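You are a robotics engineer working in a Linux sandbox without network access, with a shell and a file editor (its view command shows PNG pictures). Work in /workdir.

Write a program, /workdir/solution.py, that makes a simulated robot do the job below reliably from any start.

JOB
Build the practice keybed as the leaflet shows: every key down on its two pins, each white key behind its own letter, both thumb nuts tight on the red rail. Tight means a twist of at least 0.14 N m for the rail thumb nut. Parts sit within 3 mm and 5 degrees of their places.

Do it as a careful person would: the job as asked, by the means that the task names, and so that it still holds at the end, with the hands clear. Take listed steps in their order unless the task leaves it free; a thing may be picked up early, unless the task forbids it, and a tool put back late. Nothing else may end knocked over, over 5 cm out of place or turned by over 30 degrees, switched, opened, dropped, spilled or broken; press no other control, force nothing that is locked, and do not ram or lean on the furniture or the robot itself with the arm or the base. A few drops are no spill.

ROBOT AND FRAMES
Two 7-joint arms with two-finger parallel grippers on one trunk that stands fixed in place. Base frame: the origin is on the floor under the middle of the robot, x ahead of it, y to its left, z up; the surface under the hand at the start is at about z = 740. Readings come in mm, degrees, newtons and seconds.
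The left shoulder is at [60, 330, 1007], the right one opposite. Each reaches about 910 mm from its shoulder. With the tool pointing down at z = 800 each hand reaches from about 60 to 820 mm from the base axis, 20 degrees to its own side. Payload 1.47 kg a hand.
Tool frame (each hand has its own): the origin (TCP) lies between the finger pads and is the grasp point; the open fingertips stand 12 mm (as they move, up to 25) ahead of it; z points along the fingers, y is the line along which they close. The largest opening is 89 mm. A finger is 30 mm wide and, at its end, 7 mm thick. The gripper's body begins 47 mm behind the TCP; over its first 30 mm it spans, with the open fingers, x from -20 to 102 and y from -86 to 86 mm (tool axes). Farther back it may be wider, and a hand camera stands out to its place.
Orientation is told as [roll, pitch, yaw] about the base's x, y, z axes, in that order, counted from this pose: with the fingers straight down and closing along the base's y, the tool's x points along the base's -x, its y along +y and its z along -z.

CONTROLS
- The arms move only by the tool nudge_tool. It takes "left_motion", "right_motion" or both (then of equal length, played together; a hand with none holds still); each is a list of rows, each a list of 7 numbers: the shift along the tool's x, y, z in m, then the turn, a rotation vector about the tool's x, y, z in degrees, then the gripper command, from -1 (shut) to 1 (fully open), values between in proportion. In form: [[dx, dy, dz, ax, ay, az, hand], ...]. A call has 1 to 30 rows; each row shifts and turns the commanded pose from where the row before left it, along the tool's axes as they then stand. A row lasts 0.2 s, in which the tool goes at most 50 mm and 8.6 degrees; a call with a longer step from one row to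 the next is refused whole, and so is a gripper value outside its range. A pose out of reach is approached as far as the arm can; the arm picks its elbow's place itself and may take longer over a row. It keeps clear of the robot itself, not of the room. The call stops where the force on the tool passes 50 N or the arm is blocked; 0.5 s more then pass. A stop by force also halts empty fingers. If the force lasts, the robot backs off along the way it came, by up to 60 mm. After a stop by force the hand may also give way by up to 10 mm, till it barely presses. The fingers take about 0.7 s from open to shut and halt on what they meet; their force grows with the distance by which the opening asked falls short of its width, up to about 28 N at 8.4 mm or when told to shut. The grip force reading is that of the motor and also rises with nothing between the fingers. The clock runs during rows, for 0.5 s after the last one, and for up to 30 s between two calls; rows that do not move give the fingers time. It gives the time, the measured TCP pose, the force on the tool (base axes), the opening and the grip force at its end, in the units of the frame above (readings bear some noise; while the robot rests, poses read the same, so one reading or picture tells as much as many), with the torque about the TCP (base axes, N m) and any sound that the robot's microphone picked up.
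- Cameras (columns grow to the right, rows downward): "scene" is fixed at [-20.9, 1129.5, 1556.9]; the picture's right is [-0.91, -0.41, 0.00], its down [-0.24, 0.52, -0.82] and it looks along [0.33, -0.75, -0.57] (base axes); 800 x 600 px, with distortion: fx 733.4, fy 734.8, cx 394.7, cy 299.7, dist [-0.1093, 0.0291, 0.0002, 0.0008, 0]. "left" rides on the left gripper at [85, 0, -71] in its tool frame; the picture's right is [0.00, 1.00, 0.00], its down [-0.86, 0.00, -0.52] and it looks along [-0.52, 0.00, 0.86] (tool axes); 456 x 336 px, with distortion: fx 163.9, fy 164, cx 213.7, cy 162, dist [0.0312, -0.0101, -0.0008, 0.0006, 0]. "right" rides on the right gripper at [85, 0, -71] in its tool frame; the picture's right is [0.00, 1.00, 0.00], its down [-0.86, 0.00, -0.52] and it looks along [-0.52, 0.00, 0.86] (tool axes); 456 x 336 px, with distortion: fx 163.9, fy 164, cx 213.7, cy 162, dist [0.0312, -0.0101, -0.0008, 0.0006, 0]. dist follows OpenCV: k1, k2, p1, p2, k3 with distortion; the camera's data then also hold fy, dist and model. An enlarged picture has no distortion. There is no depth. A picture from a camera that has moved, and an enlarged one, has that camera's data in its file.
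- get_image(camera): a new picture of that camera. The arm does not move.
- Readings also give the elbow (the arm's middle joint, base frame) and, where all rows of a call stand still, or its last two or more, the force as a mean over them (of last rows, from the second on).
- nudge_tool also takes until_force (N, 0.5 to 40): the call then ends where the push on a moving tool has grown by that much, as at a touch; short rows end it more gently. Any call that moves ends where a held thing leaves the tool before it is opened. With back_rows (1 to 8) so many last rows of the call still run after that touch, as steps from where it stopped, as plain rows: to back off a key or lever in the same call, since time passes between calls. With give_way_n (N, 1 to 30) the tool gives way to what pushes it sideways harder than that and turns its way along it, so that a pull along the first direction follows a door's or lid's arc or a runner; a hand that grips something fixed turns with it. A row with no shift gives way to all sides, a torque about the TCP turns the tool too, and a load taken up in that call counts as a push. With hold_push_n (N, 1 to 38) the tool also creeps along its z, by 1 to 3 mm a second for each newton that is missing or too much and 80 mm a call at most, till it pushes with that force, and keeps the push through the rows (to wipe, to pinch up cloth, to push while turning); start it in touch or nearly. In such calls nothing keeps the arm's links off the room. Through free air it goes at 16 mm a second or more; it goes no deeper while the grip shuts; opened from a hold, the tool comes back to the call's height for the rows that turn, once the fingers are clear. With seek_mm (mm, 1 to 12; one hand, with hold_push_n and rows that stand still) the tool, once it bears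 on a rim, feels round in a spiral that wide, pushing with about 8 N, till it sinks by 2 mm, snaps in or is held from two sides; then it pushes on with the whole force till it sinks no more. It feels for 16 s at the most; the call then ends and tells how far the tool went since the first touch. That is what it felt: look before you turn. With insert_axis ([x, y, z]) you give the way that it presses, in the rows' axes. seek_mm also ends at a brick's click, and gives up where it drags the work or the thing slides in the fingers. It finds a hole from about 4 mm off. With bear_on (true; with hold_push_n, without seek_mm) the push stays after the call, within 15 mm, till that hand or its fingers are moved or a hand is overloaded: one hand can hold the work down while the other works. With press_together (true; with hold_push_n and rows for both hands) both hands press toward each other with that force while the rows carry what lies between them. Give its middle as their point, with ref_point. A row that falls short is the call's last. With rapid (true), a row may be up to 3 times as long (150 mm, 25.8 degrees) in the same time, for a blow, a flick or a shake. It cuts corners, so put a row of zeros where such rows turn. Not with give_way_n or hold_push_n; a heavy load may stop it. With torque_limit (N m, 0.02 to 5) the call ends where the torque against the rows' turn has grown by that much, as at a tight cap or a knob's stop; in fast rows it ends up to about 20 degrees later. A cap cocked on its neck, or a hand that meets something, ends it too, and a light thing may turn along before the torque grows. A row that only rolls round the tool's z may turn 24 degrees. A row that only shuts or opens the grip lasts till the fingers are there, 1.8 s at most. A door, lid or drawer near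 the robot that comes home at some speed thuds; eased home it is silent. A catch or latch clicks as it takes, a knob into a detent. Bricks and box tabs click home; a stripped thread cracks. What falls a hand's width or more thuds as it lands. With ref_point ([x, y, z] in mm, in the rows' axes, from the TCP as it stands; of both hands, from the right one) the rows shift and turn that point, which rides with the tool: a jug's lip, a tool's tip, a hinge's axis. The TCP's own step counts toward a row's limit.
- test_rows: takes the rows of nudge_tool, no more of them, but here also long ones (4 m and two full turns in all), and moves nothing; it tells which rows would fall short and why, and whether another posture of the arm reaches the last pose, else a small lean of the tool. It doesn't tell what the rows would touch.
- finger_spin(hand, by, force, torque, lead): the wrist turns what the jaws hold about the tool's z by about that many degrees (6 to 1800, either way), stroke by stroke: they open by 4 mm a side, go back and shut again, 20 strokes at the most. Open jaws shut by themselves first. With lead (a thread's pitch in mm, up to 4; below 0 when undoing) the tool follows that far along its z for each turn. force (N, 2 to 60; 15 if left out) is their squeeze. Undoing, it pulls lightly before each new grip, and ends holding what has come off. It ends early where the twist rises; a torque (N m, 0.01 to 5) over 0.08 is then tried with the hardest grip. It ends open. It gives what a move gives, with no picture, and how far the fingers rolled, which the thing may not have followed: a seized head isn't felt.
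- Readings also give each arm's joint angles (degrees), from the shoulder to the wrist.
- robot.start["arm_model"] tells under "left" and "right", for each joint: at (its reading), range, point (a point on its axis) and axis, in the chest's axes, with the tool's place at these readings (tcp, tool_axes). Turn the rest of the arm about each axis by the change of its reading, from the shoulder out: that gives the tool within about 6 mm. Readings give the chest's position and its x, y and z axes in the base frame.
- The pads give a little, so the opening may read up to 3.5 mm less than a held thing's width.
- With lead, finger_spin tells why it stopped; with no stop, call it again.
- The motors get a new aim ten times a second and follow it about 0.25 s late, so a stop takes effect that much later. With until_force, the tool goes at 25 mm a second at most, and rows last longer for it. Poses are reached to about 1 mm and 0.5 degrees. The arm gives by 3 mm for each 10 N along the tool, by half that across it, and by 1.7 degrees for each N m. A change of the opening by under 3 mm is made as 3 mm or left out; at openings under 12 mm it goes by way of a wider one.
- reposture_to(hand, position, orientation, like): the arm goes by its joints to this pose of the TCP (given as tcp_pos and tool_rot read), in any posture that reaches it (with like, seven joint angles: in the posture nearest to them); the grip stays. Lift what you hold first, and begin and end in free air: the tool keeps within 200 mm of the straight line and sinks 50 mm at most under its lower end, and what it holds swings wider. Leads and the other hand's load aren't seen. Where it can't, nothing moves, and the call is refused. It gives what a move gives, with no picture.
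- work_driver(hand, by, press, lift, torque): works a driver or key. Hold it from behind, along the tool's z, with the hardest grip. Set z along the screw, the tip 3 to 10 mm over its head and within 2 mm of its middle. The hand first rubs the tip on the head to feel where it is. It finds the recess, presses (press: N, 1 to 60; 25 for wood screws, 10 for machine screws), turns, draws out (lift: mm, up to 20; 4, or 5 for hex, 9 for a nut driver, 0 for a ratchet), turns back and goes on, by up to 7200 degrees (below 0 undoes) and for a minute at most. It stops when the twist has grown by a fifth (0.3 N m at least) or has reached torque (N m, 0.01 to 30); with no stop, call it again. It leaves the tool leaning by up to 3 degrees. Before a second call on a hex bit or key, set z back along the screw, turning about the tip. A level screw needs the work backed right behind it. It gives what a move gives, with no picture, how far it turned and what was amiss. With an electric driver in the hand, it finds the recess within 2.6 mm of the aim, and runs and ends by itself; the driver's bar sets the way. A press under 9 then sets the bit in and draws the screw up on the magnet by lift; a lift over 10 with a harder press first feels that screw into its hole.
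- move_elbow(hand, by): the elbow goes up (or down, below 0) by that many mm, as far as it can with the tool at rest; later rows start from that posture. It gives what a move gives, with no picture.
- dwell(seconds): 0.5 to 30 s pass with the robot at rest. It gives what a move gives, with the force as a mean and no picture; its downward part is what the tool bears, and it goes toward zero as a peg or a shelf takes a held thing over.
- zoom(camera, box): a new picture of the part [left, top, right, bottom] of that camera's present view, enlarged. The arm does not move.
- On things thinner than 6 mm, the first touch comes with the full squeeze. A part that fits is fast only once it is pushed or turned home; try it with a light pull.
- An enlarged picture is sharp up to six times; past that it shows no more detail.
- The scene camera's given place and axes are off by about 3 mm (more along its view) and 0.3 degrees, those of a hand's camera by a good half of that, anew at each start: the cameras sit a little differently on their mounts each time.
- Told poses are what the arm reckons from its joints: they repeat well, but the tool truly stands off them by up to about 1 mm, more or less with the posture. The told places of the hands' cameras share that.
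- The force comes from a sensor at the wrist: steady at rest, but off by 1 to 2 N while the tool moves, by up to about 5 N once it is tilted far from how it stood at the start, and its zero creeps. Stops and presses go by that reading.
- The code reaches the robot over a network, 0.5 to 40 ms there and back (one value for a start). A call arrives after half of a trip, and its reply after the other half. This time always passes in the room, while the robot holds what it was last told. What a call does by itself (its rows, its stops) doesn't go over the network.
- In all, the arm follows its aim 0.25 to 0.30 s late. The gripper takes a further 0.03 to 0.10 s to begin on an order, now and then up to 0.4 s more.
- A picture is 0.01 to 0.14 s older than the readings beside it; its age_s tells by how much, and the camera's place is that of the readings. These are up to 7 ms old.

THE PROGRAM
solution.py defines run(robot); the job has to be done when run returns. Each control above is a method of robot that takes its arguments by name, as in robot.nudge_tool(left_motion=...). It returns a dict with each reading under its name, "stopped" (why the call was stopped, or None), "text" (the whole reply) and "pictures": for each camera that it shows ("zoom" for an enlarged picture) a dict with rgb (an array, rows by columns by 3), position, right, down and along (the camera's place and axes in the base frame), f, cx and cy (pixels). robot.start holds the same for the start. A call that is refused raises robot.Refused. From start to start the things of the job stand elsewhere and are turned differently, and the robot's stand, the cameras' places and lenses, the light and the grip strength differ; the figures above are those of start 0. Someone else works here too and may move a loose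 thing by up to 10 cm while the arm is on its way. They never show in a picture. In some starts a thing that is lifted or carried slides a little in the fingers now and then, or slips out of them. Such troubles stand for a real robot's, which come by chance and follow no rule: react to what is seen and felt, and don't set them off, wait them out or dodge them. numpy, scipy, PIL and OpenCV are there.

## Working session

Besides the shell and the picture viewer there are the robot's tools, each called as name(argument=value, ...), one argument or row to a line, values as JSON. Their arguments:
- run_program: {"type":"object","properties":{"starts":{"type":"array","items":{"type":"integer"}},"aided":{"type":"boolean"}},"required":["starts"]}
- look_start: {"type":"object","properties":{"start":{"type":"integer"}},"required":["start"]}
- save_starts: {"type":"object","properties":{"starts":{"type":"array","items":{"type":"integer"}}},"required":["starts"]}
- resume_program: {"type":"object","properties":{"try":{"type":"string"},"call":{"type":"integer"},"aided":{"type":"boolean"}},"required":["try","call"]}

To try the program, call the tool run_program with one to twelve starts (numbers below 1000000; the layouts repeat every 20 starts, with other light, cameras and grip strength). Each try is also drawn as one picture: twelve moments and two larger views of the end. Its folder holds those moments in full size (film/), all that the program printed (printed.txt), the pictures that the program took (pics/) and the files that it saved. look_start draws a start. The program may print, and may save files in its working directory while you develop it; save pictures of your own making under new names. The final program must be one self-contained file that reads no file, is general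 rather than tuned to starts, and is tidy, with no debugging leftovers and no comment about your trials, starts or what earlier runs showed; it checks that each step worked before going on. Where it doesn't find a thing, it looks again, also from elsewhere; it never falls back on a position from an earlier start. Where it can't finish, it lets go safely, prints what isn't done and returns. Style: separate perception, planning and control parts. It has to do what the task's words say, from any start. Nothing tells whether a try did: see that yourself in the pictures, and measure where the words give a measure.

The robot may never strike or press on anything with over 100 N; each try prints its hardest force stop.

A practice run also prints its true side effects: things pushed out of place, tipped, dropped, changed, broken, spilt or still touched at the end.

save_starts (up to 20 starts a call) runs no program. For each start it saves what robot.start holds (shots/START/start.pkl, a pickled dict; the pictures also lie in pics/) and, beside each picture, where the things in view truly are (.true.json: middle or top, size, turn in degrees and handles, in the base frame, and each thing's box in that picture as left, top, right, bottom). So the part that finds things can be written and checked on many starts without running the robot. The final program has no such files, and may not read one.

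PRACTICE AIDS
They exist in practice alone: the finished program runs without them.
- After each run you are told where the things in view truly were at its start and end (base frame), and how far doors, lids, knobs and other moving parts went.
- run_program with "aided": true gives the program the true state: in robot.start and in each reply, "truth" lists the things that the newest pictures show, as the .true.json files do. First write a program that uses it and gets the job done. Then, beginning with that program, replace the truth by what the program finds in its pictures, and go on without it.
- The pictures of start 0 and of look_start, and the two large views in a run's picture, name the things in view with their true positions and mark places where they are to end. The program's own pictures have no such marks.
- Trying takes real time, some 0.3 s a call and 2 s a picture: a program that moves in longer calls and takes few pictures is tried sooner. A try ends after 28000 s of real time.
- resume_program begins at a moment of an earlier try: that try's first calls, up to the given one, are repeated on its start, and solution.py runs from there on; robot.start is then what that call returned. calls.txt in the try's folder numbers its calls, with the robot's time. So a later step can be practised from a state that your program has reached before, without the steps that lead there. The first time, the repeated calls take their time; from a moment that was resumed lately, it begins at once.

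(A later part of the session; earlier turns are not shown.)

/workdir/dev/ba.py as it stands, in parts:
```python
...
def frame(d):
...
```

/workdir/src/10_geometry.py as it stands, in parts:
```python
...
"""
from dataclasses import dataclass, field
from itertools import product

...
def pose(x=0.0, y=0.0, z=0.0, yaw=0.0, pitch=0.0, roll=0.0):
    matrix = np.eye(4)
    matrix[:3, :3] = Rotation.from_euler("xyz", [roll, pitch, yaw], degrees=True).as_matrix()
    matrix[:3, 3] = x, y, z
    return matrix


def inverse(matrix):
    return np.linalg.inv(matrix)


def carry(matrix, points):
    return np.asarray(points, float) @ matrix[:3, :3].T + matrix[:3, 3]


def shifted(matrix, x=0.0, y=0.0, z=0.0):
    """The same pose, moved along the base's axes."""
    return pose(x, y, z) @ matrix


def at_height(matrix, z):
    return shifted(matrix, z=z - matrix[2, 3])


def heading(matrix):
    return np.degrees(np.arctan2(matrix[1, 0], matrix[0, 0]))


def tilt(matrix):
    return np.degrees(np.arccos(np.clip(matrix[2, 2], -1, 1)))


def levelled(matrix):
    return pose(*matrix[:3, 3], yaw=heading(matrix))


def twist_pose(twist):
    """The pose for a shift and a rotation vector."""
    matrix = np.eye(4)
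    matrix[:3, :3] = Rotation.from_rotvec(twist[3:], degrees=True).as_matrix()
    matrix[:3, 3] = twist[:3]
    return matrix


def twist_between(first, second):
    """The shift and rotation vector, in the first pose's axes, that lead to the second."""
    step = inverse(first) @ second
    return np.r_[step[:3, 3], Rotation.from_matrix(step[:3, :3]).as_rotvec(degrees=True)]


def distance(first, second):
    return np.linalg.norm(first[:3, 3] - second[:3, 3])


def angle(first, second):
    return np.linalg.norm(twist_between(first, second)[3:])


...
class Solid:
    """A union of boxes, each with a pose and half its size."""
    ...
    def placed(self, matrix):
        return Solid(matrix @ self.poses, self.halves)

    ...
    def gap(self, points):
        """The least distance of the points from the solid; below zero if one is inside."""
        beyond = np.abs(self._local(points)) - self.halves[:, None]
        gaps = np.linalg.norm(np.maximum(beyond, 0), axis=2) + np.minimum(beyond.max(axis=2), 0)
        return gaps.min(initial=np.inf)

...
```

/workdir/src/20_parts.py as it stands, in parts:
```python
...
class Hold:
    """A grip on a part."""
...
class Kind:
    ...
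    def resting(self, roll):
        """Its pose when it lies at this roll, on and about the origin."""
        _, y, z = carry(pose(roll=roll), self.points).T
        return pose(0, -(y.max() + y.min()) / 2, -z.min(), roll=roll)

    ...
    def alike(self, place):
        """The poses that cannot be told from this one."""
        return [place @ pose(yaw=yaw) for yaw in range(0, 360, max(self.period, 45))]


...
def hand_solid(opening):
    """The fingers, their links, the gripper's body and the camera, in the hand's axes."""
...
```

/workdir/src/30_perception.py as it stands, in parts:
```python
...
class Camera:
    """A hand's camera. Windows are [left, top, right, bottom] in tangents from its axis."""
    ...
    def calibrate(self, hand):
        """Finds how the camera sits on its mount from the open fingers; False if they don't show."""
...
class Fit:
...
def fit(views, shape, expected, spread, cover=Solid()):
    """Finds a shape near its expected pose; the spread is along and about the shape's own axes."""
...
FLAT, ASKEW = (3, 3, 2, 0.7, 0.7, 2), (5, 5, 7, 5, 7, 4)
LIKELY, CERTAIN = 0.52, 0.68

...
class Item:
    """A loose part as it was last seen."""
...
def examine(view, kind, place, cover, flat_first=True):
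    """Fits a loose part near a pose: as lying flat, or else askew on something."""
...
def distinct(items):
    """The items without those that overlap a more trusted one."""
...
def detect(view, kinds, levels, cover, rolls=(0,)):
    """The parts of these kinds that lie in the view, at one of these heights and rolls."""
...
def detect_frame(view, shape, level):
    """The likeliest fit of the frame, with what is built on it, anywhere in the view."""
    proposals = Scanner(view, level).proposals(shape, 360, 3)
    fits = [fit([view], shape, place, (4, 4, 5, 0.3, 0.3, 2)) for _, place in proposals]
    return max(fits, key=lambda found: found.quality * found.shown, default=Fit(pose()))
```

```bash
cd /workdir; cat >> src/30_perception.py <<'E'


def find_held(view, kind, expected):
    """Fits a part that is between the fingers, where it can only slide and pitch."""
    best = fit([view], kind.shape, expected, (2, 0.7, 1.2, 0.4, 1.5, 0.4))
    if best.quality < 0.8:
        slid = fit([view], kind.shape, expected, (7, 0.7, 5, 0.4, 8, 0.4))
        slid = fit([view], kind.shape, slid.place, (2, 0.7, 1.2, 0.4, 1.5, 0.4))
        if slid.quality > best.quality + 0.03:
            best = slid
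    return best


def displacement(kind, first, second):
    """How far apart any point of a part is between two poses."""
    return min(np.linalg.norm(carry(place, kind.points) - carry(second, kind.points), axis=1).max()
               for place in kind.alike(first))


class Scene:
    """What has been seen on the bench."""

    TABLE, MAT = 740.0, 12.0

    def __init__(self):
        self.frame, self.leaflet = None, Solid()
        self.built = []   # the steps that are done
        self.loose = []   # the parts that are still to be fitted
        self.spots = []   # where parts lay flat on the mat at first

    @property
    def level(self):
        return self.TABLE + self.MAT if self.frame is None else self.frame[2, 3]

    @property
    def assembly(self):
        return sum((step.kind.shape.placed(step.seat) for step in self.built), FRAME)

    @property
    def fixed(self):
        """The solid of the frame with all that is built on it."""
        return Solid() if self.frame is None else self.assembly.solid.placed(self.frame)

    def standing(self, without=None):
        return sum((item.solid for item in self.loose if item is not without), self.fixed)

    def items(self, kind):
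        return [item for item in self.loose if item.kind is kind]

    def wanted(self, kind):
        return kind.count - sum(step.kind is kind for step in self.built)

    def missing(self):
        return [kind for kind in KINDS if len(self.items(kind)) < self.wanted(kind)]

    def find_frame(self, view, cover=Solid()):
        """Updates the frame's pose; False if the view doesn't show it well."""
        found = Fit(pose())
        if self.frame is not None:
            found = fit([view], self.assembly, levelled(self.frame), (2, 2, 2, 0.2, 0.2, 0.7), cover)
        if found.quality < CERTAIN:
            found = detect_frame(view, self.assembly, self.level)
        if found.quality < CERTAIN or found.shown < 0.2:
            return False
        self.frame = found.place
        return True

    def find_leaflet(self, views):
        """Fits the leaflet, which stands close behind the frame."""
        behind = levelled(self.frame) @ pose(x=131)
        found = fit(views, LEAFLET, behind, (20, 25, 1, 0.3, 1.5, 4))
        found = fit(views, LEAFLET, found.place, (4, 6, 1, 0.3, 1.5, 1))
        self.leaflet = LEAFLET.solid.placed(found.place if found.quality > LIKELY else behind)

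    def find_parts(self, view, kinds, anyhow=False):
        """Adds the parts that stand upright in the view or, anyhow, lie on any side or height."""
        levels = self.level + np.array([0, -self.MAT, FELT_TOP, 2 * FELT_TOP] if anyhow else [0])
        found = detect(view, kinds, levels, self.fixed, (0, 90, 180, 270) if anyhow else (0,))
        ranked = distinct(self.loose + found)
        self.loose = [item for kind in KINDS for item in
                      [item for item in ranked if item.kind is kind][:self.wanted(kind)]]

    def note_spots(self):
        self.spots = [Item(item.kind, item.place, item.trust) for item in self.loose
                      if tilt(item.place) < 1 and abs(item.place[2, 3] - self.level) < 3]

    def refresh(self, view, item):
        """Updates a loose part from a close view, or forgets it if it isn't there."""
        seen = examine(view, item.kind, item.place, self.standing(without=item))
        item.place, item.trust = seen.place, seen.trust
        if seen.trust < PLAIN:
            self.loose.remove(item)
        return seen.trust >= PLAIN

    def find_seated(self, view, step):
        """The part of this step as it sits on the frame."""
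        others = sum((done.kind.shape.solid.placed(done.seat)
                      for done in self.built if done is not step), FRAME.solid).placed(self.frame)
        seat = self.frame @ step.seat
        best = fit([view], step.kind.shape, seat, (1, 1, 2, 0.7, 1, 0.7), others)
        if best.quality < 0.8:
            raised = fit([view], step.kind.shape, seat @ pose(z=6), ASKEW, others)
            raised = fit([view], step.kind.shape, raised.place, np.array(ASKEW) / 2, others)
            if raised.quality > best.quality + 0.04:
                best = raised
        return Item(step.kind, best.place, best.quality)
E
sed -i 's/^LIKELY, CERTAIN = 0.52, 0.68/LIKELY, PLAIN, CERTAIN = 0.52, 0.6, 0.68/' src/30_perception.py
cat > src/40_planning.py <<'E'


# ======================================================================================
# Planning
# ======================================================================================

SIDES = {"left": 1, "right": -1}
SHOULDER_X, SHOULDER_Y, REACH = 60.0, 330.0, 705.0
LOOK_GAP, HOVER_GAP, TRAVEL_GAP, LEAFLET_GAP = 34.0, 5.0, 9.0, 10.0


def wrap(degrees):
    return (degrees + 180) % 360 - 180


def from_shoulder(side, place):
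    """The distance and the bearing of a pose from that arm's shoulder."""
    x, y = place[0, 3] - SHOULDER_X, place[1, 3] - SIDES[side] * SHOULDER_Y
    return np.hypot(x, y), np.degrees(np.arctan2(y, x))


def wound_yaw(side, place, winding=120.0):
    """The hand's yaw counted through full turns; a wrist winds outward from -45 to 315 degrees."""
    middle = from_shoulder(side, place)[1] + SIDES[side] * winding
    return middle + wrap(heading(place) - middle)


def strain(side, place):
    """A cost for poses near the end of the arm's reach or of the wrist's turn."""
    reach, bearing = from_shoulder(side, place)
    winding = SIDES[side] * (wound_yaw(side, place) - bearing)
    if reach > REACH or winding < -50:
        return np.inf
    return max(0, reach - 620) / 15 + max(0, -25 - winding) / 3


def effort(side, first, second):
    """About the seconds that a hand needs from one pose to another."""
    return distance(first, second) / 230 + abs(wound_yaw(side, second) - wound_yaw(side, first)) / 40


def parking(side):
    return pose(300, 450 * SIDES[side], 1080, yaw=25 * SIDES[side])


def stations(scene):
    """Hand poses from which the bench can be searched: first the three that cover the mat."""
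    x, y = (460, 130) if scene.frame is None else scene.frame[:2, 3]
    offsets = [(-60, 0, 240), (-50, 280, 330), (-50, -280, 330), (-110, 300, 230), (-110, -300, 230),
               (40, 400, 300), (40, -400, 300), (-60, 560, 330), (-60, -560, 330), (-160, 0, 330)]
    return [pose(x + dx, y + dy, scene.level + dz) for dx, dy, dz in offsets]


def aimed(side, station):
    """The station, drawn within the arm's easy reach and turned within its wrist's range."""
    reach, bearing = from_shoulder(side, station)
    shoulder = np.array([SHOULDER_X, SIDES[side] * SHOULDER_Y])
    x, y = shoulder + (station[:2, 3] - shoulder) * np.clip(reach, 260, 620) / reach
    return pose(x, y, station[2, 3], yaw=SIDES[side] * max(0, SIDES[side] * bearing - 28))


def legs(start, end, turn):
    """Waypoints from start to end that turn about the vertical by that much, a quarter at a time."""
    count = int(abs(turn) // 90) + 1
    path = []
    for share in np.arange(1, count) / count:
        path.append(pose(yaw=share * turn) @ start)
        path[-1][:3, 3] = (1 - share) * start[:3, 3] + share * end[:3, 3]
    return path + [end]


def subdivide(start, end, stride, turn):
    """Poses from start to end, both included, at most that far apart."""
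    twist = twist_between(start, end)
    count = int(max(np.linalg.norm(twist[:3]) / stride, np.linalg.norm(twist[3:]) / turn)) + 1
    return [start @ twist_pose(twist * i / count) for i in range(count + 1)]


@dataclass(eq=False)
class Load:
    """A part in a hand."""
    kind: Kind
    place: np.ndarray    # the part's pose in the hand's axes
    width: float

    @property
    def solid(self):
        return self.kind.shape.solid.placed(self.place)


@dataclass(eq=False)
class Pick:
    """Which hand takes which part, how, and the seat in the frame's axes if it goes straight there."""
    side: str
    item: Item
    hold: Hold
    seat: np.ndarray = None
    opening: float = 0.0

    @property
    def grip(self):
        return self.item.place @ self.hold.place

    @property
    def load(self):
        return Load(self.item.kind, inverse(self.hold.place), self.hold.width)


class Planner:
    """Chooses hands, grips and ways that keep clear of what the scene holds."""

    def __init__(self, scene):
        self.scene = scene

    def raised(self, place, body):
        """The pose, lifted until the body is above everything on the mat."""
        standing = self.scene.standing()
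        top = standing.points()[:, 2].max() if len(standing.poses) else self.scene.level + STUD_TOP
        lowest = carry(place, body.points())[:, 2].min()
        return shifted(place, z=max(0, top + TRAVEL_GAP - lowest))

    def route(self, side, start, goal, body, yaw=None):
        """Waypoints up, across and down that pass the leaflet, or None."""
        turn = wound_yaw(side, goal) - (wound_yaw(side, start) if yaw is None else yaw)
        up, over = self.raised(start, body), self.raised(goal, body)
        front = np.inf if self.scene.frame is None else self.scene.frame[0, 3] - 40
        up_front, over_front = (shifted(p, x=min(0, front - p[0, 3])) for p in (up, over))
        up_high, over_high = (at_height(p, max(p[2, 3], self.scene.level + 345)) for p in (up, over))
        points = body.points(step=25)
        for before, after in (([up], [over]), ([up, up_front], [over]), ([up], [over_front, over]),
                              ([up, up_front], [over_front, over]), ([up_high], [over_high, over])):
            path = before + legs(before[-1], after[0], turn) + after[1:]
            gaps = [self.scene.leaflet.gap(carry(place, points))
                    for a, b in pairwise(path) for place in subdivide(a, b, 25, 12)]
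            if min(gaps) >= min(LEAFLET_GAP, gaps[0] - 1):
                return path + [goal]
        return None

    def clearance(self, place, opening, without=None):
        """The room round the hand at this pose."""
        hand, standing = hand_solid(opening).placed(place), self.scene.standing(without)
        return min(hand.gap(standing.points(step=7)), self.scene.leaflet.gap(hand.points(step=25)) - 5)

    def set_opening(self, pick):
        """Opens the fingers as widely as there is room for; False if there is none."""
        for play in (18, 12, 7):
            pick.opening = pick.hold.width + play
            if self.clearance(pick.grip, pick.opening, pick.item) > 0.5:
                return True
        return False

    def hover(self, step, seat):
        """The part's pose just above its pins."""
        return self.scene.frame @ pose(z=step.lead + HOVER_GAP) @ seat

    def direct_picks(self, step, places):
        """The picks that lead straight to the step's seat, the best first."""
        kind, ranked = step.kind, []
        upright = [item for item in self.scene.items(kind) if item.roll == 0]
        for side, item, turn, seat in product(SIDES, upright, kind.alike(pose()), kind.alike(step.seat)):
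            hold = kind.hold()
            pick = Pick(side, item, Hold(turn @ hold.place, hold.width), seat @ inverse(turn))
            target = self.scene.frame @ seat @ hold.place
            if abs(heading(seat)) < 100:
                cost = (effort(side, places[side], pick.grip) + 2 * effort(side, pick.grip, target)
                        + strain(side, pick.grip) + strain(side, target) + abs(heading(seat)) / 15
                        + 20 * max(0, 0.8 - item.trust))
                ranked.append((cost, pick))
        return best_first(ranked)

    def relay_picks(self, kind):
        """The picks by which a part can be laid down elsewhere or turned up, the best first."""
        ranked = []
        for side, item, yaw in product(SIDES, self.scene.items(kind), (0, 180)):
            spread = (0, 25, -25, 45, -45) if item.roll == 0 else (0,)
            for offset in (offset for offset in spread if abs(offset) < kind.length / 2 - 10):
                x = kind.grip_x + offset if item.roll == 0 else GIVER_X
                pick = Pick(side, item, kind.hold(item.roll, x, yaw))
                if item.roll == 0 or handover(side, pick.load):
                    ranked.append((effort(side, parking(side), pick.grip) + strain(side, pick.grip)
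                                   + abs(offset) / 10 + yaw / 60 + 20 * (1 - item.trust), pick))
        return best_first(ranked)

    def set_downs(self, side, load, step):
        """Poses on free spots of the mat for a held part, the best for its step first."""
        kind, ranked = load.kind, []
        rest = kind.resting(Item(kind, load.place, 0).roll)
        standing = self.scene.standing()
        for spot, turn in product(self.scene.spots, kind.alike(pose())):
            place = at_height(levelled(spot.place), self.scene.level) @ turn @ rest
            if spot.kind.length < kind.length - 5 or standing.gap(carry(place, kind.points)) < 15:
                continue
            lying = levelled(spot.place)
            onward = min(strain(other, grip) + strain(other, self.scene.frame @ step.seat)
                         + effort(other, grip, self.scene.frame @ step.seat)
                         for other in SIDES for grip in kind.alike(lying))
            hand = place @ inverse(load.place)
            ranked.append((strain(side, hand) + effort(side, parking(side), hand) / 2
                           + min(onward, 60), place))
        return best_first(ranked)


def best_first(ranked):
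    return [choice for cost, choice in sorted(ranked, key=lambda pair: pair[0]) if cost < np.inf]


GIVER_X, TAKER_X = 36.0, -12.0


def handover(side, load):
    """The other hand's grip that turns a held part a quarter toward upright, or None."""
    kind = load.kind
    roll = Item(kind, inverse(pose(yaw=heading(load.place))) @ load.place, 0).roll
    for turned in (roll + 90, roll - 90):
        hold = kind.hold(turned % 360, TAKER_X, heading(load.place))
        leans = (load.place @ hold.place)[1, 2]
        if leans * SIDES[side] < -0.5 and (roll == 180 or turned % kind.period == 0):
            return hold
    return None
E
cat > src/50_control.py <<'E'


# ======================================================================================
# Control
# ======================================================================================

class Mishap(Exception):
    """Something did not go as planned; the step may be tried again."""


class Hand:
    """One arm with its gripper and its camera. Paths are lists of poses in the base frame."""

    TO_TOOL = np.array([-0.001, 0.001, -0.001, -1, 1, -1])
    POSTURE = [70, -35, -40, 122, -22, 84, -139]

    def __init__(self, robot, side):
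        self.robot, self.side, self.camera = robot, side, Camera(robot, side)
        self.asked, self.load = FULL_OPENING, None
        self._note(robot.start)

    def _note(self, reply):
        self.place = pose(*reply[f"{self.side}_tcp_pos"], *reply[f"{self.side}_tool_rot"][::-1])
        self.opening = reply[f"{self.side}_gripper_width"]
        self.joints = reply[f"{self.side}_joint angles"]

    @property
    def yaw(self):
        return wound_yaw(self.side, self.place, self.joints[6] + 160)

    @property
    def body(self):
        """The solid of the hand and its load, in the hand's axes."""
        return hand_solid(self.opening) + (self.load.solid if self.load else Solid())

    def view(self, window, zoom):
        return self.camera.view(window, zoom, hand_solid(self.opening).placed(self.place))

    def _rows(self, path, stride, turn, pause):
        twists = []
        for start, end in pairwise([self.place, *path]):
            if distance(start, end) > 0.02 or angle(start, end) > 0.02:
                twists += [twist_between(a, b) for a, b in pairwise(subdivide(start, end, stride, turn))]
                twists += [np.zeros(6)] * pause
        grip = 2 * self.asked / FULL_OPENING - 1
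        return [[*map(float, twist * self.TO_TOOL), grip] for twist in twists + [np.zeros(6)]]

    def can_follow(self, path):
        rows = self._rows(path, 1000, 100, pause=0)[:30]
        return "fall short" not in self.robot.test_rows(**{f"{self.side}_motion": rows})["text"]

    def _play(self, rows, **options):
        """Plays the rows; gives why they were stopped, or None."""
        stopped = None
        while rows and not stopped:
            reply = self.robot.nudge_tool(**{f"{self.side}_motion": rows[:30]}, **options)
            self._note(reply)
            rows, stopped = rows[30:], reply["stopped"]
            if self.load and self.opening < self.load.width - 5:
                self.load = None
                raise Mishap("the part slipped out of the fingers")
        return stopped

    def move(self, *path, stride=46.0):
        stopped = self._play(self._rows(path, stride, 8.0, pause=1))
        if stopped or distance(self.place, path[-1]) > 5:
            raise Mishap(f"the {self.side} hand did not get there: {stopped or 'it fell short'}")

    def probe(self, goal, force=5.0, stride=2.5):
        """Goes gently toward the goal until it touches; gives the distance that is left."""
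        touched = self._play(self._rows([goal], stride, 1.0, pause=0), until_force=force)
        return distance(self.place, goal) if touched else 0.0

    def back_off(self, by, stride=7.0):
        self.move(self.place @ pose(z=by), stride=stride)

    def set_fingers(self, opening):
        self.asked = float(np.clip(opening, 0, FULL_OPENING))
        self._play(self._rows([], 1, 1, pause=0))

    def grasp(self, load):
        self.set_fingers(0)
        if abs(self.opening - load.width) > 4:
            self.set_fingers(max(self.opening, load.width) + 8)
            raise Mishap(f"the fingers did not close on the {load.kind.name}")
        self.load = load

    def release(self, play=5.0):
        width, self.load = self.load.width, None
        self.set_fingers(width + play)

    def take_working_posture(self):
        """Brings an arm that starts with its elbow the other way round into the usual posture."""
        if self.joints[0] < 0 or self.joints[6] > 0:
            home = parking(self.side)
            self._note(self.robot.reposture_to(
                hand=self.side, position=home[:3, 3].tolist(),
                orientation=[0, 0, float(heading(home))], like=self.POSTURE))

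    def spin(self, **options):
        """Turns what the fingers hold; they end open."""
        self.load = None
        reply = self.robot.finger_spin(hand=self.side, **options)
        self._note(reply)
        self.asked = self.opening
        return reply
E
cat > src/60_job.py <<'E'


# ======================================================================================
# The job
# ======================================================================================

WIDE_VIEW = (-0.8, -1.0, 0.8, 0.3), 1.8
PICK_VIEW = (-0.75, -0.75, 0.75, 0.36), 1.85
SEAT_VIEW = (-0.7, -0.95, 0.7, 0.55), 2.0


class Builder:
    """Carries out the leaflet's steps in their order, and checks each."""

    ATTEMPTS = 8

    def __init__(self, robot):
        self.robot = robot
        self.hands = {side: Hand(robot, side) for side in SIDES}
        self.scene = Scene()
        self.planner = Planner(self.scene)

    # ---- Getting about ----

    def other(self, hand):
        return next(other for other in self.hands.values() if other is not hand)

    def route(self, hand, goal):
        return self.planner.route(hand.side, hand.place, goal, hand.body, hand.yaw)

    def park(self, hand):
        if distance(hand.place, parking(hand.side)) > 20:
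            self.follow(hand, self.route(hand, parking(hand.side)))

    def follow(self, hand, path):
        if path is None:
            raise Mishap("there is no way past the leaflet")
        hand.move(*path)

    def travel(self, hand, goal):
        self.park(self.other(hand))
        self.follow(hand, self.route(hand, goal))

    def nearest_hand(self, place):
        return self.hands[min(SIDES, key=lambda side: from_shoulder(side, place)[0])]

    # ---- Looking ----

    def look_from(self, station):
        hand = self.nearest_hand(station)
        self.travel(hand, aimed(hand.side, station))
        return hand.view(*WIDE_VIEW)

    def prepare(self):
        for hand in self.hands.values():
            hand.take_working_posture()
            hand.set_fingers(FULL_OPENING)
            for _ in range(3):
                if hand.camera.calibrate(hand.place):
                    break
                hand.move(shifted(hand.place, x=-25, z=15))

    def search_frame(self):
        for station in stations(self.scene):
            if self.scene.find_frame(self.look_from(at_height(station, self.scene.level + 330))):
                return
        raise Mishap("the frame is not to be seen")

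    def survey(self):
        self.search_frame()
        views = []
        for station in stations(self.scene)[:3]:
            views.append(self.look_from(station))
            if len(views) == 1:
                self.scene.find_frame(views[0])
            self.scene.find_parts(views[-1], KINDS)
        self.scene.find_leaflet(views)
        self.scene.note_spots()

    def look_round(self, place):
        """Looks from above for missing parts near a place."""
        view = self.look_from(pose(place[0, 3] - 30, place[1, 3], self.scene.level + 230))
        self.note_parts(view, self.scene.missing())

    def note_parts(self, view, kinds):
        self.scene.find_parts(view, kinds)
        doubtful = [kind for kind in kinds if kind in self.scene.missing()
                    or any(item.trust < 0.75 for item in self.scene.items(kind))]
        self.scene.find_parts(view, doubtful, anyhow=True)

    def search(self, kind):
        for station in stations(self.scene):
            self.note_parts(self.look_from(station), [kind])
            if any(item.trust > PLAIN for item in self.scene.items(kind)):
                return
        if not self.scene.items(kind):
            raise Mishap(f"the {kind.name} is not to be seen")

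    # ---- Taking and laying down ----

    def feasible(self, pick, step):
        """Whether there is room for the pick and the arm reaches all of its way."""
        if not self.planner.set_opening(pick):
            return False
        hand, body = self.hands[pick.side], hand_solid(pick.opening)
        path, onward = self.route(hand, pick.grip), []
        if pick.seat is not None:
            target = self.scene.frame @ pick.seat @ pick.hold.place
            onward = self.planner.route(pick.side, pick.grip, target, body + pick.load.solid)
        if path is None or onward is None:
            return False
        self.park(self.other(hand))
        return hand.can_follow(path + [pick.grip @ pose(yaw=turn) for turn in (-3, 3)] + onward)

    def choose_pick(self, step):
        places = {side: hand.place for side, hand in self.hands.items()}
        picks = self.planner.direct_picks(step, places)[:8]
        for pick in chain(picks, self.planner.relay_picks(step.kind)[:12]):
            if self.feasible(pick, step):
                return pick
        self.scene.loose = [item for item in self.scene.loose if item.kind is not step.kind]
        raise Mishap(f"no hand gets at the {step.kind.name}")

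    def take(self, pick):
        hand, item = self.hands[pick.side], pick.item
        hand.asked = pick.opening
        self.travel(hand, shifted(pick.grip, z=LOOK_GAP + item.kind.depth))
        expected = item.place
        if not self.scene.refresh(hand.view(*PICK_VIEW), item):
            self.look_round(expected)
            raise Mishap(f"the {item.kind.name} is no longer where it was")
        if displacement(item.kind, expected, item.place) > 20:
            raise Mishap(f"the {item.kind.name} has shifted")
        self.scene.loose.remove(item)
        self.close_in(hand, pick)
        hand.back_off(20)

    def close_in(self, hand, pick):
        hand.move(pick.grip @ pose(z=pick.item.kind.depth + 12))
        if hand.probe(pick.grip, stride=4) > 2.5:
            raise Mishap(f"the fingers met something at the {pick.item.kind.name}")
        hand.grasp(pick.load)

    def set_down(self, hand, step):
        """Lays the held part on a free spot of the mat."""
        load = hand.load
        self.park(self.other(hand))
        for place in self.planner.set_downs(hand.side, load, step)[:8]:
            goal = place @ inverse(load.place)
            path = self.route(hand, shifted(goal, z=30))
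            if path and hand.can_follow(path + [goal]):
                hand.move(*path)
                if hand.probe(shifted(goal, z=-4)) < 9:
                    self.scene.loose.append(Item(load.kind, hand.place @ load.place, 1.0))
                    hand.release(play=12)
                    hand.back_off(20)
                    return
        raise Mishap(f"there is no free spot for the {load.kind.name}")

    def hand_over(self, giver):
        """Passes a part that lay on its side to the other hand, which holds it a quarter turned."""
        taker, load = self.other(giver), giver.load
        hold = handover(giver.side, load)
        self.travel(giver, pose(370, 0, self.scene.level + 150, roll=-45 * SIDES[giver.side]))
        pick = Pick(taker.side, Item(load.kind, giver.place @ load.place, 1.0), hold)
        taker.asked = hold.width + 24
        ready = pick.grip @ pose(z=LOOK_GAP + load.kind.depth)
        taker.move(ready @ pose(z=70), ready)
        cover = hand_solid(giver.opening).placed(giver.place)
        seen = fit([taker.view(*PICK_VIEW)], load.kind.shape, pick.item.place, (3, 3, 3, 1, 2, 2), cover)
        if seen.quality > LIKELY:
            pick.item.place = seen.place
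        self.close_in(taker, pick)
        giver.release(play=20)
        giver.back_off(70, stride=15)
        return taker

    # ---- Fitting ----

    def line_up(self, hand, step, seat):
        """Brings the held part just above its pins, by views that show both."""
        load = hand.load
        for _ in range(6):
            view = hand.view(*SEAT_VIEW)
            held = find_held(view, load.kind, hand.place @ load.place)
            if held.quality < LIKELY:
                raise Mishap(f"the {load.kind.name} does not sit well in the fingers")
            load.place = inverse(hand.place) @ held.place
            if not self.scene.find_frame(view, load.solid.placed(hand.place)):
                self.search_frame()
                raise Mishap("the frame is no longer where it was")
            hover = self.planner.hover(step, seat)
            if displacement(load.kind, held.place, hover) > 20:
                hand.move(at_height(hover @ inverse(load.place), hand.place[2, 3]))
            hand.move(hover @ inverse(load.place))
            if displacement(load.kind, held.place, hover) < 1.2:
                return

    def lower(self, hand, step, seat):
        """Lowers the held part over its pins, and lets go of it there."""
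        goal = self.planner.hover(step, seat) @ inverse(hand.load.place)
        self.travel(hand, self.planner.raised(goal, hand.body))
        for _ in range(4):
            self.line_up(hand, step, seat)
            hover = hand.place
            left = hand.probe(shifted(hover, z=-(HOVER_GAP + step.lead - step.drop + 1)))
            if left < 4:
                return
            hand.move(hover, stride=7)
        raise Mishap(f"the {step.name} does not go over its pins")

    def check_seated(self, hand, step):
        """Looks whether the part is on its seat; if not, it counts as loose again."""
        hand.back_off(15)
        hand.back_off(LOOK_GAP, stride=46)
        view = hand.view(*SEAT_VIEW)
        self.scene.find_frame(view, step.kind.shape.solid.placed(self.scene.frame @ step.seat))
        seen = self.scene.find_seated(view, step)
        if seen.trust > LIKELY and displacement(step.kind, seen.place, self.scene.frame @ step.seat) < 2.5:
            return
        if seen.trust > LIKELY:
            self.scene.loose.append(seen)
        raise Mishap(f"the {step.name} is not down on its seat")

    def fit_part(self, hand, step, seat):
        self.lower(hand, step, seat)
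        hand.release()
        self.check_seated(hand, step)

    def screw_on(self, hand, step, seat):
        raise Mishap("not yet")

    def advance(self, step):
        """Takes a part of the step's kind, and fits it or lays it where it can be fitted from."""
        if not self.scene.items(step.kind):
            self.search(step.kind)
        pick = self.choose_pick(step)
        hand = self.hands[pick.side]
        self.take(pick)
        if pick.seat is None:
            self.set_down(self.hand_over(hand) if pick.item.roll else hand, step)
        else:
            (self.screw_on if step.kind is NUT else self.fit_part)(hand, step, pick.seat)
            self.scene.built.append(step)

    def recover(self, step):
        """Empties the hands after a mishap."""
        for hand in self.hands.values():
            if hand.load:
                self.set_down(hand, step)

    def build(self):
        self.prepare()
        self.survey()
        for step in STEPS:
            for _ in range(self.ATTEMPTS):
                try:
                    self.recover(step)
                    self.advance(step)
                except Mishap as mishap:
                    print(f"{step.name}: {mishap}")
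                if step in self.scene.built:
                    break
            else:
                raise Mishap(f"the {step.name} could not be fitted")

    def finish(self):
        for hand in self.hands.values():
            self.park(hand)


def run(robot):
    builder = Builder(robot)
    try:
        builder.build()
    except (Mishap, robot.Refused) as trouble:
        print(f"Stopped: {trouble}")
    builder.finish()
    undone = [step.name for step in STEPS if step not in builder.scene.built]
    print("Not done: " + ", ".join(undone) if undone else "The keybed is built.")
E
sed -i 's/^from itertools import product/from itertools import chain, pairwise, product/; s/^from dataclasses import dataclass, field/from dataclasses import dataclass/' src/10_geometry.py
cat > dev/debug.py <<'E'


# ---------------- development only ----------------
import time as _time, pickle as _pickle, os as _os, traceback as _tb
np.set_printoptions(suppress=True, linewidth=170, precision=2)
_LOG = open('log.txt', 'w'); _S = {'t': 0, 'n': 0, 'truth': None}
def _log(*a): print('%6.1f' % _S['t'], *a, file=_LOG, flush=True)
def _p(m): return '(%.1f %.1f %.1f | %.1f %.1f %.1f)' % (*m[:3, 3], *Rotation.from_matrix(m[:3, :3]).as_euler('xyz', degrees=True))
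def _wrap(owner, name, after=None, before=None):
    old = owner[name] if isinstance(owner, dict) else getattr(owner, name)
    def new(*a, **k):
        if before: before(*a, **k)
        r = old(*a, **k)
        if after: after(r, *a, **k)
        return r
    owner.__setitem__(name, new) if isinstance(owner, dict) else setattr(owner, name, new)
class _Spy:
    def __init__(s, r): s._r = r; s.start = r.start; s.Refused = r.Refused; s.calls = 0
    def __getattr__(s, n):
        f = getattr(s._r, n)
        def g(**k):
            r = f(**k); s.calls += 1
            if 'time' in r: _S['t'] = r['time']
            if r.get('truth'): _S['truth'] = r['truth']
            extra = [l for l in r['text'].split('\n') if not l.startswith(('left_', 'right_', 'time', 'chest', 'truth'))]
            if n != 'zoom' and extra and extra != ['every row is in reach'] and 'changed by as much' not in extra[0]: _log('  #%d' % s.calls, n, str(extra)[:420])
            _S['calls'] = s.calls; _S['last'] = r
            return r
        return g
def _saveview(v, cam, *a):
    _S['n'] += 1; v.n = _S['n']; _os.makedirs('v', exist_ok=True)
    cv2.imwrite('v/%03d.png' % v.n, np.dstack([v.rgb[..., ::-1], v.valid * 255]).round().astype(np.uint8))
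    _pickle.dump(dict(eye=v.eye, axes=v.axes, focal=v.focal, centre=v.centre, own=(v.own_hand.poses, v.own_hand.halves), cast=cam.cast), open('v/%03d.pkl' % v.n, 'wb'))
_wrap(Camera, 'view', _saveview)
_wrap(Camera, 'calibrate', lambda r, c, h: _log('calib', c.side, r, c.offset))
_wrap(Scene, 'find_frame', lambda r, s, v, *a: _log(' v%d frame' % v.n, r, _p(s.frame) if r else '', 'q%.2f s%.2f' % _S['fit']))
_wrap(Scene, 'find_leaflet', lambda r, s, v: _log('leaflet', _p(inverse(s.frame) @ s.leaflet.poses[0]), 'q%.2f s%.2f' % _S['fit']))
def _fp(r, s, v, kinds, anyhow=False):
    if kinds: _log(' v%d parts' % v.n, anyhow, '; '.join('%s %.2f %s' % (i.kind.name, i.trust, _p(i.place)) for i in s.loose if i.kind in kinds and (len(kinds) < 5 or i.trust < .8)), 'missing', [k.name for k in s.missing()])
_wrap(Scene, 'find_parts', _fp)
_wrap(Scene, 'refresh', lambda r, s, v, i: _log(' v%d item' % v.n, r, '%.2f' % i.trust, _p(i.place), 'from', _S['was']), lambda s, v, i: _S.update(was=_p(i.place)))
_wrap(Scene, 'find_seated', lambda r, s, v, st: _log(' v%d seated' % v.n, '%.2f' % r.trust, _p(inverse(s.frame @ st.seat) @ r.place), 'd%.1f' % displacement(st.kind, r.place, s.frame @ st.seat)))
_wrap(globals(), 'fit', lambda r, *a, **k: _S.update(fit=(r.quality, r.shown)))
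_wrap(globals(), 'find_held', lambda r, v, k, e: _log(' v%d held' % v.n, '%.2f' % r.quality, _p(r.place), 'diff', _p(inverse(e) @ r.place)))
_wrap(Hand, 'probe', lambda r, h, g, *a, **k: _log(' probe left %.1f' % r, _p(h.place), _S['last'][h.side + '_contact_force'], '#%d' % _S['calls']))
_wrap(Hand, 'grasp', lambda r, h, l: _log(' grasp %.1f of %.1f' % (h.opening, l.width), _S['last'][h.side + '_contact_force'], '#%d' % _S['calls']))
_wrap(Builder, 'advance', None, lambda b, st: _log('== %s  (call %d, real %.0f)' % (st.name, _S['calls'], _time.time() - _S['t0'])))
_wrap(Builder, 'choose_pick', lambda r, b, st: _log(' pick', r.side, 'direct' if r.seat is not None else 'RELAY', _p(r.grip), 'open %.0f' % r.opening))
_wrap(Mishap, '__init__', lambda r, m, *a: _log('MISHAP', *a, '#%d' % _S.get('calls', 0)))
_run = run
def run(robot):
    _S['t0'] = _time.time(); spy = _Spy(robot)
    if DONE:
        _wrap(Builder, 'prepare', lambda r, b: b.scene.built.extend(STEPS[:DONE]))
    if STOP < len(STEPS): del STEPS[STOP:]
    _run(spy)
    _log('end, real %.0f' % (_time.time() - _S['t0']))
E
cat > dev/mk.sh <<'E'
#!/bin/bash
# mk.sh [DONE [STOP [extra]]] : development build;  mk.sh final : the plain program
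cd /workdir
if [ "$1" = final ]; then cat src/[1-6]*.py > solution.py; else
( cat src/[1-6]*.py; echo "DONE, STOP = ${1:-0}, ${2:-99}"; cat dev/debug.py; [ -n "$3" ] && cat "$3" ) > solution.py; fi
python3 -c "import sys; sys.dont_write_bytecode=True; import solution"
E
chmod +x dev/mk.sh
python3 - <<'E'
p='/workdir/src/60_job.py'; s=open(p).read()
s=s.replace('''        for step in STEPS:
            for _ in range(self.ATTEMPTS):
                try:
                    self.recover(step)
                    self.advance(step)
                except Mishap as mishap:
                    print(f"{step.name}: {mishap}")
                if step in self.scene.built:
                    break
            else:
                raise Mishap(f"the {step.name} could not be fitted")
''','''        for step in STEPS:
            attempts = 0
            while step not in self.scene.built:
                attempts += 1
                if attempts > self.ATTEMPTS:
                    raise Mishap(f"the {step.name} could not be fitted")
                try:
                    self.recover(step)
                    self.advance(step)
                except Mishap as mishap:
                    print(f"{step.name}: {mishap}")
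''')
open(p,'w').write(s)
E
dev/mk.sh 0 4
```

```text
(no output)
```

run_program(
  starts=[0],
  aided=true,
)

```text
start 0: the program ran to its end; ended at 135 s after 113 calls; force stops 0; side effects: none; picture: runs/009_start0/film.png
truly, at the start (base frame, mm): key frame middle [413.0, 75.0, 788.0], turned -90.0 degrees; low c piano key middle [310.0, 305.0, 761.0], turned -94.0 degrees; d piano key middle [310.0, -267.0, 761.0], turned -89.0 degrees; e piano key middle [310.0, -99.0, 761.0], turned -93.0 degrees; f piano key middle [483.0, -155.0, 761.0], turned -86.0 degrees; g piano key middle [310.0, 249.0, 761.0], turned -90.0 degrees; a piano key middle [483.0, 305.0, 761.0], turned -94.0 degrees; b piano key middle [310.0, 417.0, 761.0], turned -89.0 degrees; high c piano key middle [310.0, -211.0, 761.0], turned -91.0 degrees; sharp piano key middle [483.0, 249.0, 766.0], turned -89.0 degrees; sharp piano key middle [310.0, 361.0, 766.0], turned -88.0 degrees; sharp piano key middle [483.0, 361.0, 766.0], turned -91.0 degrees; sharp piano key middle [310.0, -155.0, 766.0], turned -90.0 degrees; sharp piano key middle [483.0, -99.0, 766.0], turned -89.0 degrees; cheek block middle [489.0, 452.0, 769.0], turned 92.0 degrees; cheek block middle [450.0, -309.0, 769.0], turned -3.0 degrees
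truly, at the end (base frame, mm): key frame middle [413.0, 75.0, 788.0], turned -90.0 degrees; low c piano key middle [422.0, 158.0, 785.0], turned -90.0 degrees; d piano key middle [422.0, 134.0, 785.0], turned -90.0 degrees; e piano key middle [423.0, 111.0, 785.0], turned -90.0 degrees; f piano key middle [423.0, 87.0, 785.0], turned -90.0 degrees; g piano key middle [310.0, 249.0, 761.0], turned -90.0 degrees; a piano key middle [483.0, 305.0, 761.0], turned -94.0 degrees; b piano key middle [310.0, 417.0, 761.0], turned -89.0 degrees; high c piano key middle [310.0, -211.0, 761.0], turned -91.0 degrees; sharp piano key middle [483.0, 249.0, 766.0], turned -89.0 degrees; sharp piano key middle [310.0, 361.0, 766.0], turned -88.0 degrees; sharp piano key middle [483.0, 361.0, 766.0], turned -91.0 degrees; sharp piano key middle [310.0, -155.0, 766.0], turned -90.0 degrees; sharp piano key middle [483.0, -99.0, 766.0], turned -89.0 degrees; cheek block middle [489.0, 452.0, 769.0], turned 92.0 degrees; cheek block middle [450.0, -309.0, 769.0], turned -3.0 degrees
The keybed is built.
```

```bash
cd /workdir; cat runs/009_start0/log.txt; du -sh runs/009_start0; df -h . | tail -1; ls runs/009_start0
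```

```text
   0.8   #1 nudge_tool ["left joints allow a turn about the tool's z of: [40.0, -330.0]"]
   0.8 calib left True [0.48 0.87 0.79]
   1.9   #3 nudge_tool ["right joints allow a turn about the tool's z of: [340.0, -60.0]"]
   1.9 calib right True [0.1  1.93 1.78]
   4.3   #5 nudge_tool ["right joints allow a turn about the tool's z of: [360.0, -90.0]"]
   5.5   #6 nudge_tool ["left joints allow a turn about the tool's z of: [90.0, -330.0]"]
   5.5  v3 frame True (414.1 73.7 752.2 | -0.1 -0.1 0.2) q0.86 s1.00
   8.5   #11 nudge_tool ["left joints allow a turn about the tool's z of: [90.0, -320.0]"]
   8.5  v4 frame True (413.4 73.9 752.4 | -0.2 -0.0 0.2) q0.88 s1.00
   8.5  v4 parts False  missing ['low C key', 'D key', 'B key', 'high C key', 'sharp', 'cheek block', 'thumb nut']
  15.3   #16 nudge_tool ["left joints allow a turn about the tool's z of: [80.0, -360.0]"]
  15.3  v5 parts False  missing ['D key', 'high C key', 'sharp', 'cheek block', 'thumb nut']
  21.4   #21 nudge_tool ["left joints allow a turn about the tool's z of: [90.0, -360.0]"]
  23.6   #22 nudge_tool ["right joints allow a turn about the tool's z of: [360.0, -100.0]"]
  23.6  v6 parts False  missing []
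  23.6 leaflet (212.1 -0.5 129.8 | -0.2 26.2 -0.6) q0.96 s0.35
  23.6 == low C key  (call 26, real 52)
  30.9   #27 nudge_tool ["right joints allow a turn about the tool's z of: [360.0, -90.0]"]
  30.9  pick left direct (321.6 307.3 786.1 | -0.0 0.1 -3.9) open 31
  33.5   #29 nudge_tool ["left joints allow a turn about the tool's z of: [40.0, -360.0]"]
  33.5  v7 item True 0.99 (311.3 304.2 751.0 | -0.1 0.2 -3.8) from (311.3 303.3 751.1 | -0.0 0.1 -3.9)
  34.9   #31 nudge_tool ["left joints allow a turn about the tool's z of: [40.0, -360.0]"]
  36.7   #32 nudge_tool ["left joints allow a turn about the tool's z of: [40.0, -360.0]"]
  36.7  probe left 0.0 (322.6 308.5 785.6 | 0.3 0.4 -3.7) [-0.1, -0.1, -0.1] #32
  37.9   #33 nudge_tool ["left joints allow a turn about the tool's z of: [40.0, -360.0]"]
  37.9  grasp 12.9 of 12.9 [0.1, -0.2, -0.1] #33
  39.5   #34 nudge_tool ["left joints allow a turn about the tool's z of: [40.0, -360.0]"]
  42.1   #35 nudge_tool ["left joints allow a turn about the tool's z of: [60.0, -330.0]"]
  42.1  v8 held 0.92 (422.9 155.5 836.1 | -0.4 -0.1 0.0) diff (-0.6 0.0 0.3 | -0.0 -0.2 0.0)
  42.1  v8 frame True (414.0 74.0 752.7 | -0.1 -0.0 0.1) q0.95 s0.62
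  43.8   #38 nudge_tool ["left joints allow a turn about the tool's z of: [60.0, -330.0]"]
  44.9   #39 nudge_tool ["left joints allow a turn about the tool's z of: [10.0, -360.0]"]
  44.9  v9 held 0.94 (425.0 156.8 805.1 | 0.2 0.1 0.1) diff (-0.0 -0.5 0.4 | 0.1 0.0 0.0)
  44.9  v9 frame True (414.1 73.8 752.8 | -0.1 0.1 0.2) q0.88 s0.53
  46.6   #42 nudge_tool ["left joints allow a turn about the tool's z of: [10.0, -360.0]"]
  50.0   #43 nudge_tool ["left joints allow a turn about the tool's z of: [10.0, -360.0]", "stopped in row 14 (left hand): the force on the tool changed by as much as was asked; the commanded pose now lies on the row's line, as far along as the tool got"]
  50.0  probe left 1.3 (435.0 161.6 809.7 | 0.1 0.3 0.0) [0.4, 0.1, 0.0] #43
  50.9   #44 nudge_tool ["left joints allow a turn about the tool's z of: [10.0, -360.0]"]
  52.5   #45 nudge_tool ["left joints allow a turn about the tool's z of: [10.0, -360.0]"]
  53.7   #46 nudge_tool ["left joints allow a turn about the tool's z of: [20.0, -330.0]"]
  53.7  v10 frame True (414.2 74.1 752.7 | -0.1 -0.0 0.2) q0.95 s0.58
  53.7  v10 seated 0.98 (-0.4 0.4 0.7 | -0.1 0.2 -0.1) d1.2
  53.7 == D key  (call 48, real 94)
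  57.5   #49 nudge_tool ["left joints allow a turn about the tool's z of: [90.0, -360.0]"]
  57.5  pick right direct (320.9 -266.2 786.0 | -0.0 0.1 1.0) open 31
  60.3   #51 nudge_tool ["right joints allow a turn about the tool's z of: [360.0, -60.0]"]
  60.3  v11 item True 0.87 (311.3 -267.1 751.0 | -0.0 0.3 1.0) from (310.9 -266.4 751.0 | -0.0 0.1 1.0)
  61.7   #53 nudge_tool ["right joints allow a turn about the tool's z of: [360.0, -60.0]"]
  63.5   #54 nudge_tool ["right joints allow a turn about the tool's z of: [340.0, -60.0]"]
  63.5  probe left 0.0 (321.5 -266.9 786.1 | 0.2 0.0 1.2) [-0.2, 0.0, 0.2] #54
  64.7   #55 nudge_tool ["right joints allow a turn about the tool's z of: [340.0, -60.0]"]
  64.7  grasp 12.9 of 12.9 [-0.2, -0.1, 0.3] #55
  66.3   #56 nudge_tool ["right joints allow a turn about the tool's z of: [360.0, -60.0]"]
  70.6   #57 nudge_tool ["right joints allow a turn about the tool's z of: [340.0, -40.0]"]
  70.6  v12 held 0.85 (425.1 133.0 835.0 | -0.1 0.2 0.3) diff (0.2 -0.2 0.2 | 0.0 0.2 0.1)
  70.6  v12 frame True (413.9 75.5 752.6 | -0.2 -0.0 0.1) q0.93 s0.78
  72.3   #60 nudge_tool ["right joints allow a turn about the tool's z of: [340.0, -40.0]"]
  73.5   #61 nudge_tool ["right joints allow a turn about the tool's z of: [340.0, -40.0]"]
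  73.5  v13 held 0.80 (424.3 134.1 804.1 | -0.4 -0.1 -0.2) diff (-0.3 0.2 -0.5 | -0.0 -0.0 0.0)
  73.5  v13 frame True (413.8 75.3 752.4 | -0.3 -0.0 0.1) q0.88 s0.72
  75.2   #64 nudge_tool ["right joints allow a turn about the tool's z of: [340.0, -40.0]"]
  78.6   #65 nudge_tool ["right joints allow a turn about the tool's z of: [340.0, -80.0]", "stopped in row 14 (right hand): the force on the tool changed by as much as was asked; the commanded pose now lies on the row's line, as far along as the tool got"]
  78.6  probe left 1.7 (434.1 134.4 810.2 | -0.4 -0.2 0.2) [0.2, -0.3, 0.7] #65
  79.6   #66 nudge_tool ["right joints allow a turn about the tool's z of: [340.0, -80.0]"]
  81.2   #67 nudge_tool ["right joints allow a turn about the tool's z of: [340.0, -70.0]"]
  82.3   #68 nudge_tool ["right joints allow a turn about the tool's z of: [340.0, -40.0]"]
  82.3  v14 frame True (413.8 75.4 752.1 | -0.2 -0.0 0.1) q0.93 s0.76
  82.3  v14 seated 0.94 (-0.1 -0.0 0.7 | 0.0 0.2 0.2) d1.0
  82.3 == E key  (call 70, real 146)
  82.3  pick right direct (321.2 -105.4 786.8 | -0.3 0.1 -2.8) open 31
  86.3   #72 nudge_tool ["right joints allow a turn about the tool's z of: [310.0, -80.0]"]
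  86.3  v15 item True 0.99 (311.3 -99.1 751.2 | -0.3 0.3 -3.0) from (311.4 -100.5 751.8 | -0.3 0.1 -2.8)
  87.7   #74 nudge_tool ["right joints allow a turn about the tool's z of: [310.0, -80.0]"]
  89.5   #75 nudge_tool ["right joints allow a turn about the tool's z of: [310.0, -40.0]"]
  89.5  probe left 0.0 (321.4 -104.1 785.8 | -0.5 0.4 -2.8) [-0.2, -0.1, 0.1] #75
  90.7   #76 nudge_tool ["right joints allow a turn about the tool's z of: [310.0, -40.0]"]
  90.7  grasp 12.9 of 12.9 [-0.3, 0.0, 0.1] #76
  92.3   #77 nudge_tool ["right joints allow a turn about the tool's z of: [310.0, -80.0]"]
  95.1   #78 nudge_tool ["right joints allow a turn about the tool's z of: [340.0, -40.0]"]
  95.1  v16 held 0.88 (424.7 110.5 835.2 | -0.1 -0.2 -0.2) diff (0.0 -0.4 0.4 | 0.0 -0.2 0.0)
  95.1  v16 frame True (413.8 75.4 752.3 | -0.1 0.0 0.1) q0.95 s0.90
  96.9   #81 nudge_tool ["right joints allow a turn about the tool's z of: [340.0, -40.0]"]
  98.1   #82 nudge_tool ["right joints allow a turn about the tool's z of: [340.0, -40.0]"]
  98.1  v17 held 0.90 (423.5 110.5 804.4 | -0.3 0.3 -0.2) diff (-0.3 0.1 -0.1 | -0.0 0.0 0.0)
  98.1  v17 frame True (413.9 75.4 752.3 | -0.2 0.1 0.1) q0.89 s0.84
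  99.9   #85 nudge_tool ["right joints allow a turn about the tool's z of: [340.0, -40.0]"]
 103.3   #86 nudge_tool ["right joints allow a turn about the tool's z of: [340.0, -80.0]", "stopped in row 14 (right hand): the force on the tool changed by as much as was asked; the commanded pose now lies on the row's line, as far along as the tool got"]
 103.3  probe left 2.8 (434.4 106.4 809.9 | -0.3 0.1 0.1) [0.3, -1.0, 0.1] #86
 104.6   #87 nudge_tool ["right joints allow a turn about the tool's z of: [340.0, -80.0]"]
 106.2   #88 nudge_tool ["right joints allow a turn about the tool's z of: [340.0, -40.0]"]
 107.3   #89 nudge_tool ["right joints allow a turn about the tool's z of: [340.0, -40.0]"]
 107.3  v18 frame True (413.9 75.4 752.1 | -0.1 -0.0 0.1) q0.93 s0.88
 107.3  v18 seated 0.98 (0.0 0.2 0.6 | -0.0 0.2 -0.0) d0.8
 107.3 == F key  (call 91, real 194)
 107.3  pick right direct (493.0 -148.9 788.1 | -0.0 0.4 4.1) open 30
 110.8   #93 nudge_tool ["right joints allow a turn about the tool's z of: [360.0, 0.0]"]
 110.8  v19 item True 1.01 (484.2 -154.6 751.0 | 0.0 0.4 4.0) from (483.2 -154.6 751.7 | -0.0 0.4 4.1)
 112.2   #95 nudge_tool ["right joints allow a turn about the tool's z of: [360.0, 0.0]"]
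 114.0   #96 nudge_tool ["right joints allow a turn about the tool's z of: [360.0, 0.0]"]
 114.0  probe left 0.0 (494.2 -148.7 787.4 | -0.4 0.4 3.9) [0.0, -0.1, 0.0] #96
 115.1   #97 nudge_tool ["right joints allow a turn about the tool's z of: [360.0, 0.0]"]
 115.1  grasp 12.4 of 12.2 [-0.1, -0.2, 0.2] #97
 116.7   #98 nudge_tool ["right joints allow a turn about the tool's z of: [360.0, 0.0]"]
 119.5   #99 nudge_tool ["right joints allow a turn about the tool's z of: [340.0, -40.0]"]
 119.5  v20 held 0.85 (423.1 87.6 834.9 | 0.5 -0.4 0.4) diff (0.2 0.0 0.2 | 0.0 -0.2 0.1)
 119.5  v20 frame True (413.8 75.6 752.4 | -0.1 0.1 0.1) q0.96 s0.94
 121.4   #102 nudge_tool ["right joints allow a turn about the tool's z of: [340.0, -40.0]"]
 122.5   #103 nudge_tool ["right joints allow a turn about the tool's z of: [340.0, -40.0]"]
 122.5  v21 held 0.91 (424.7 87.4 803.9 | 0.3 -0.2 0.4) diff (-0.2 -0.1 -0.7 | 0.0 0.0 -0.0)
 122.5  v21 frame True (413.9 75.5 752.2 | -0.1 0.1 0.1) q0.89 s0.88
 124.5   #106 nudge_tool ["right joints allow a turn about the tool's z of: [340.0, -40.0]"]
 127.2   #107 nudge_tool ["right joints allow a turn about the tool's z of: [340.0, -40.0]", "stopped in row 11 (right hand): the force on the tool changed by as much as was asked; the commanded pose now lies on the row's line, as far along as the tool got"]
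 127.2  probe left 2.7 (434.4 92.6 819.3 | -0.4 0.2 -0.2) [0.2, -0.3, 0.7] #107
 128.1   #108 nudge_tool ["right joints allow a turn about the tool's z of: [340.0, -40.0]"]
 129.7   #109 nudge_tool ["right joints allow a turn about the tool's z of: [340.0, -40.0]"]
 130.9   #110 nudge_tool ["right joints allow a turn about the tool's z of: [340.0, -40.0]"]
 130.9  v22 frame True (413.7 75.5 752.1 | -0.0 0.1 0.1) q0.95 s0.93
 130.9  v22 seated 0.99 (-0.0 -0.3 0.8 | 0.0 0.3 -0.0) d1.3
 135.4   #113 nudge_tool ["right joints allow a turn about the tool's z of: [360.0, -90.0]"]
 135.4 end, real 248
24M	runs/009_start0
/dev/vda        252G  2.0G   80G   3% /
calls.txt
film
film.png
log.txt
pics
printed.txt
solution.py
v
```

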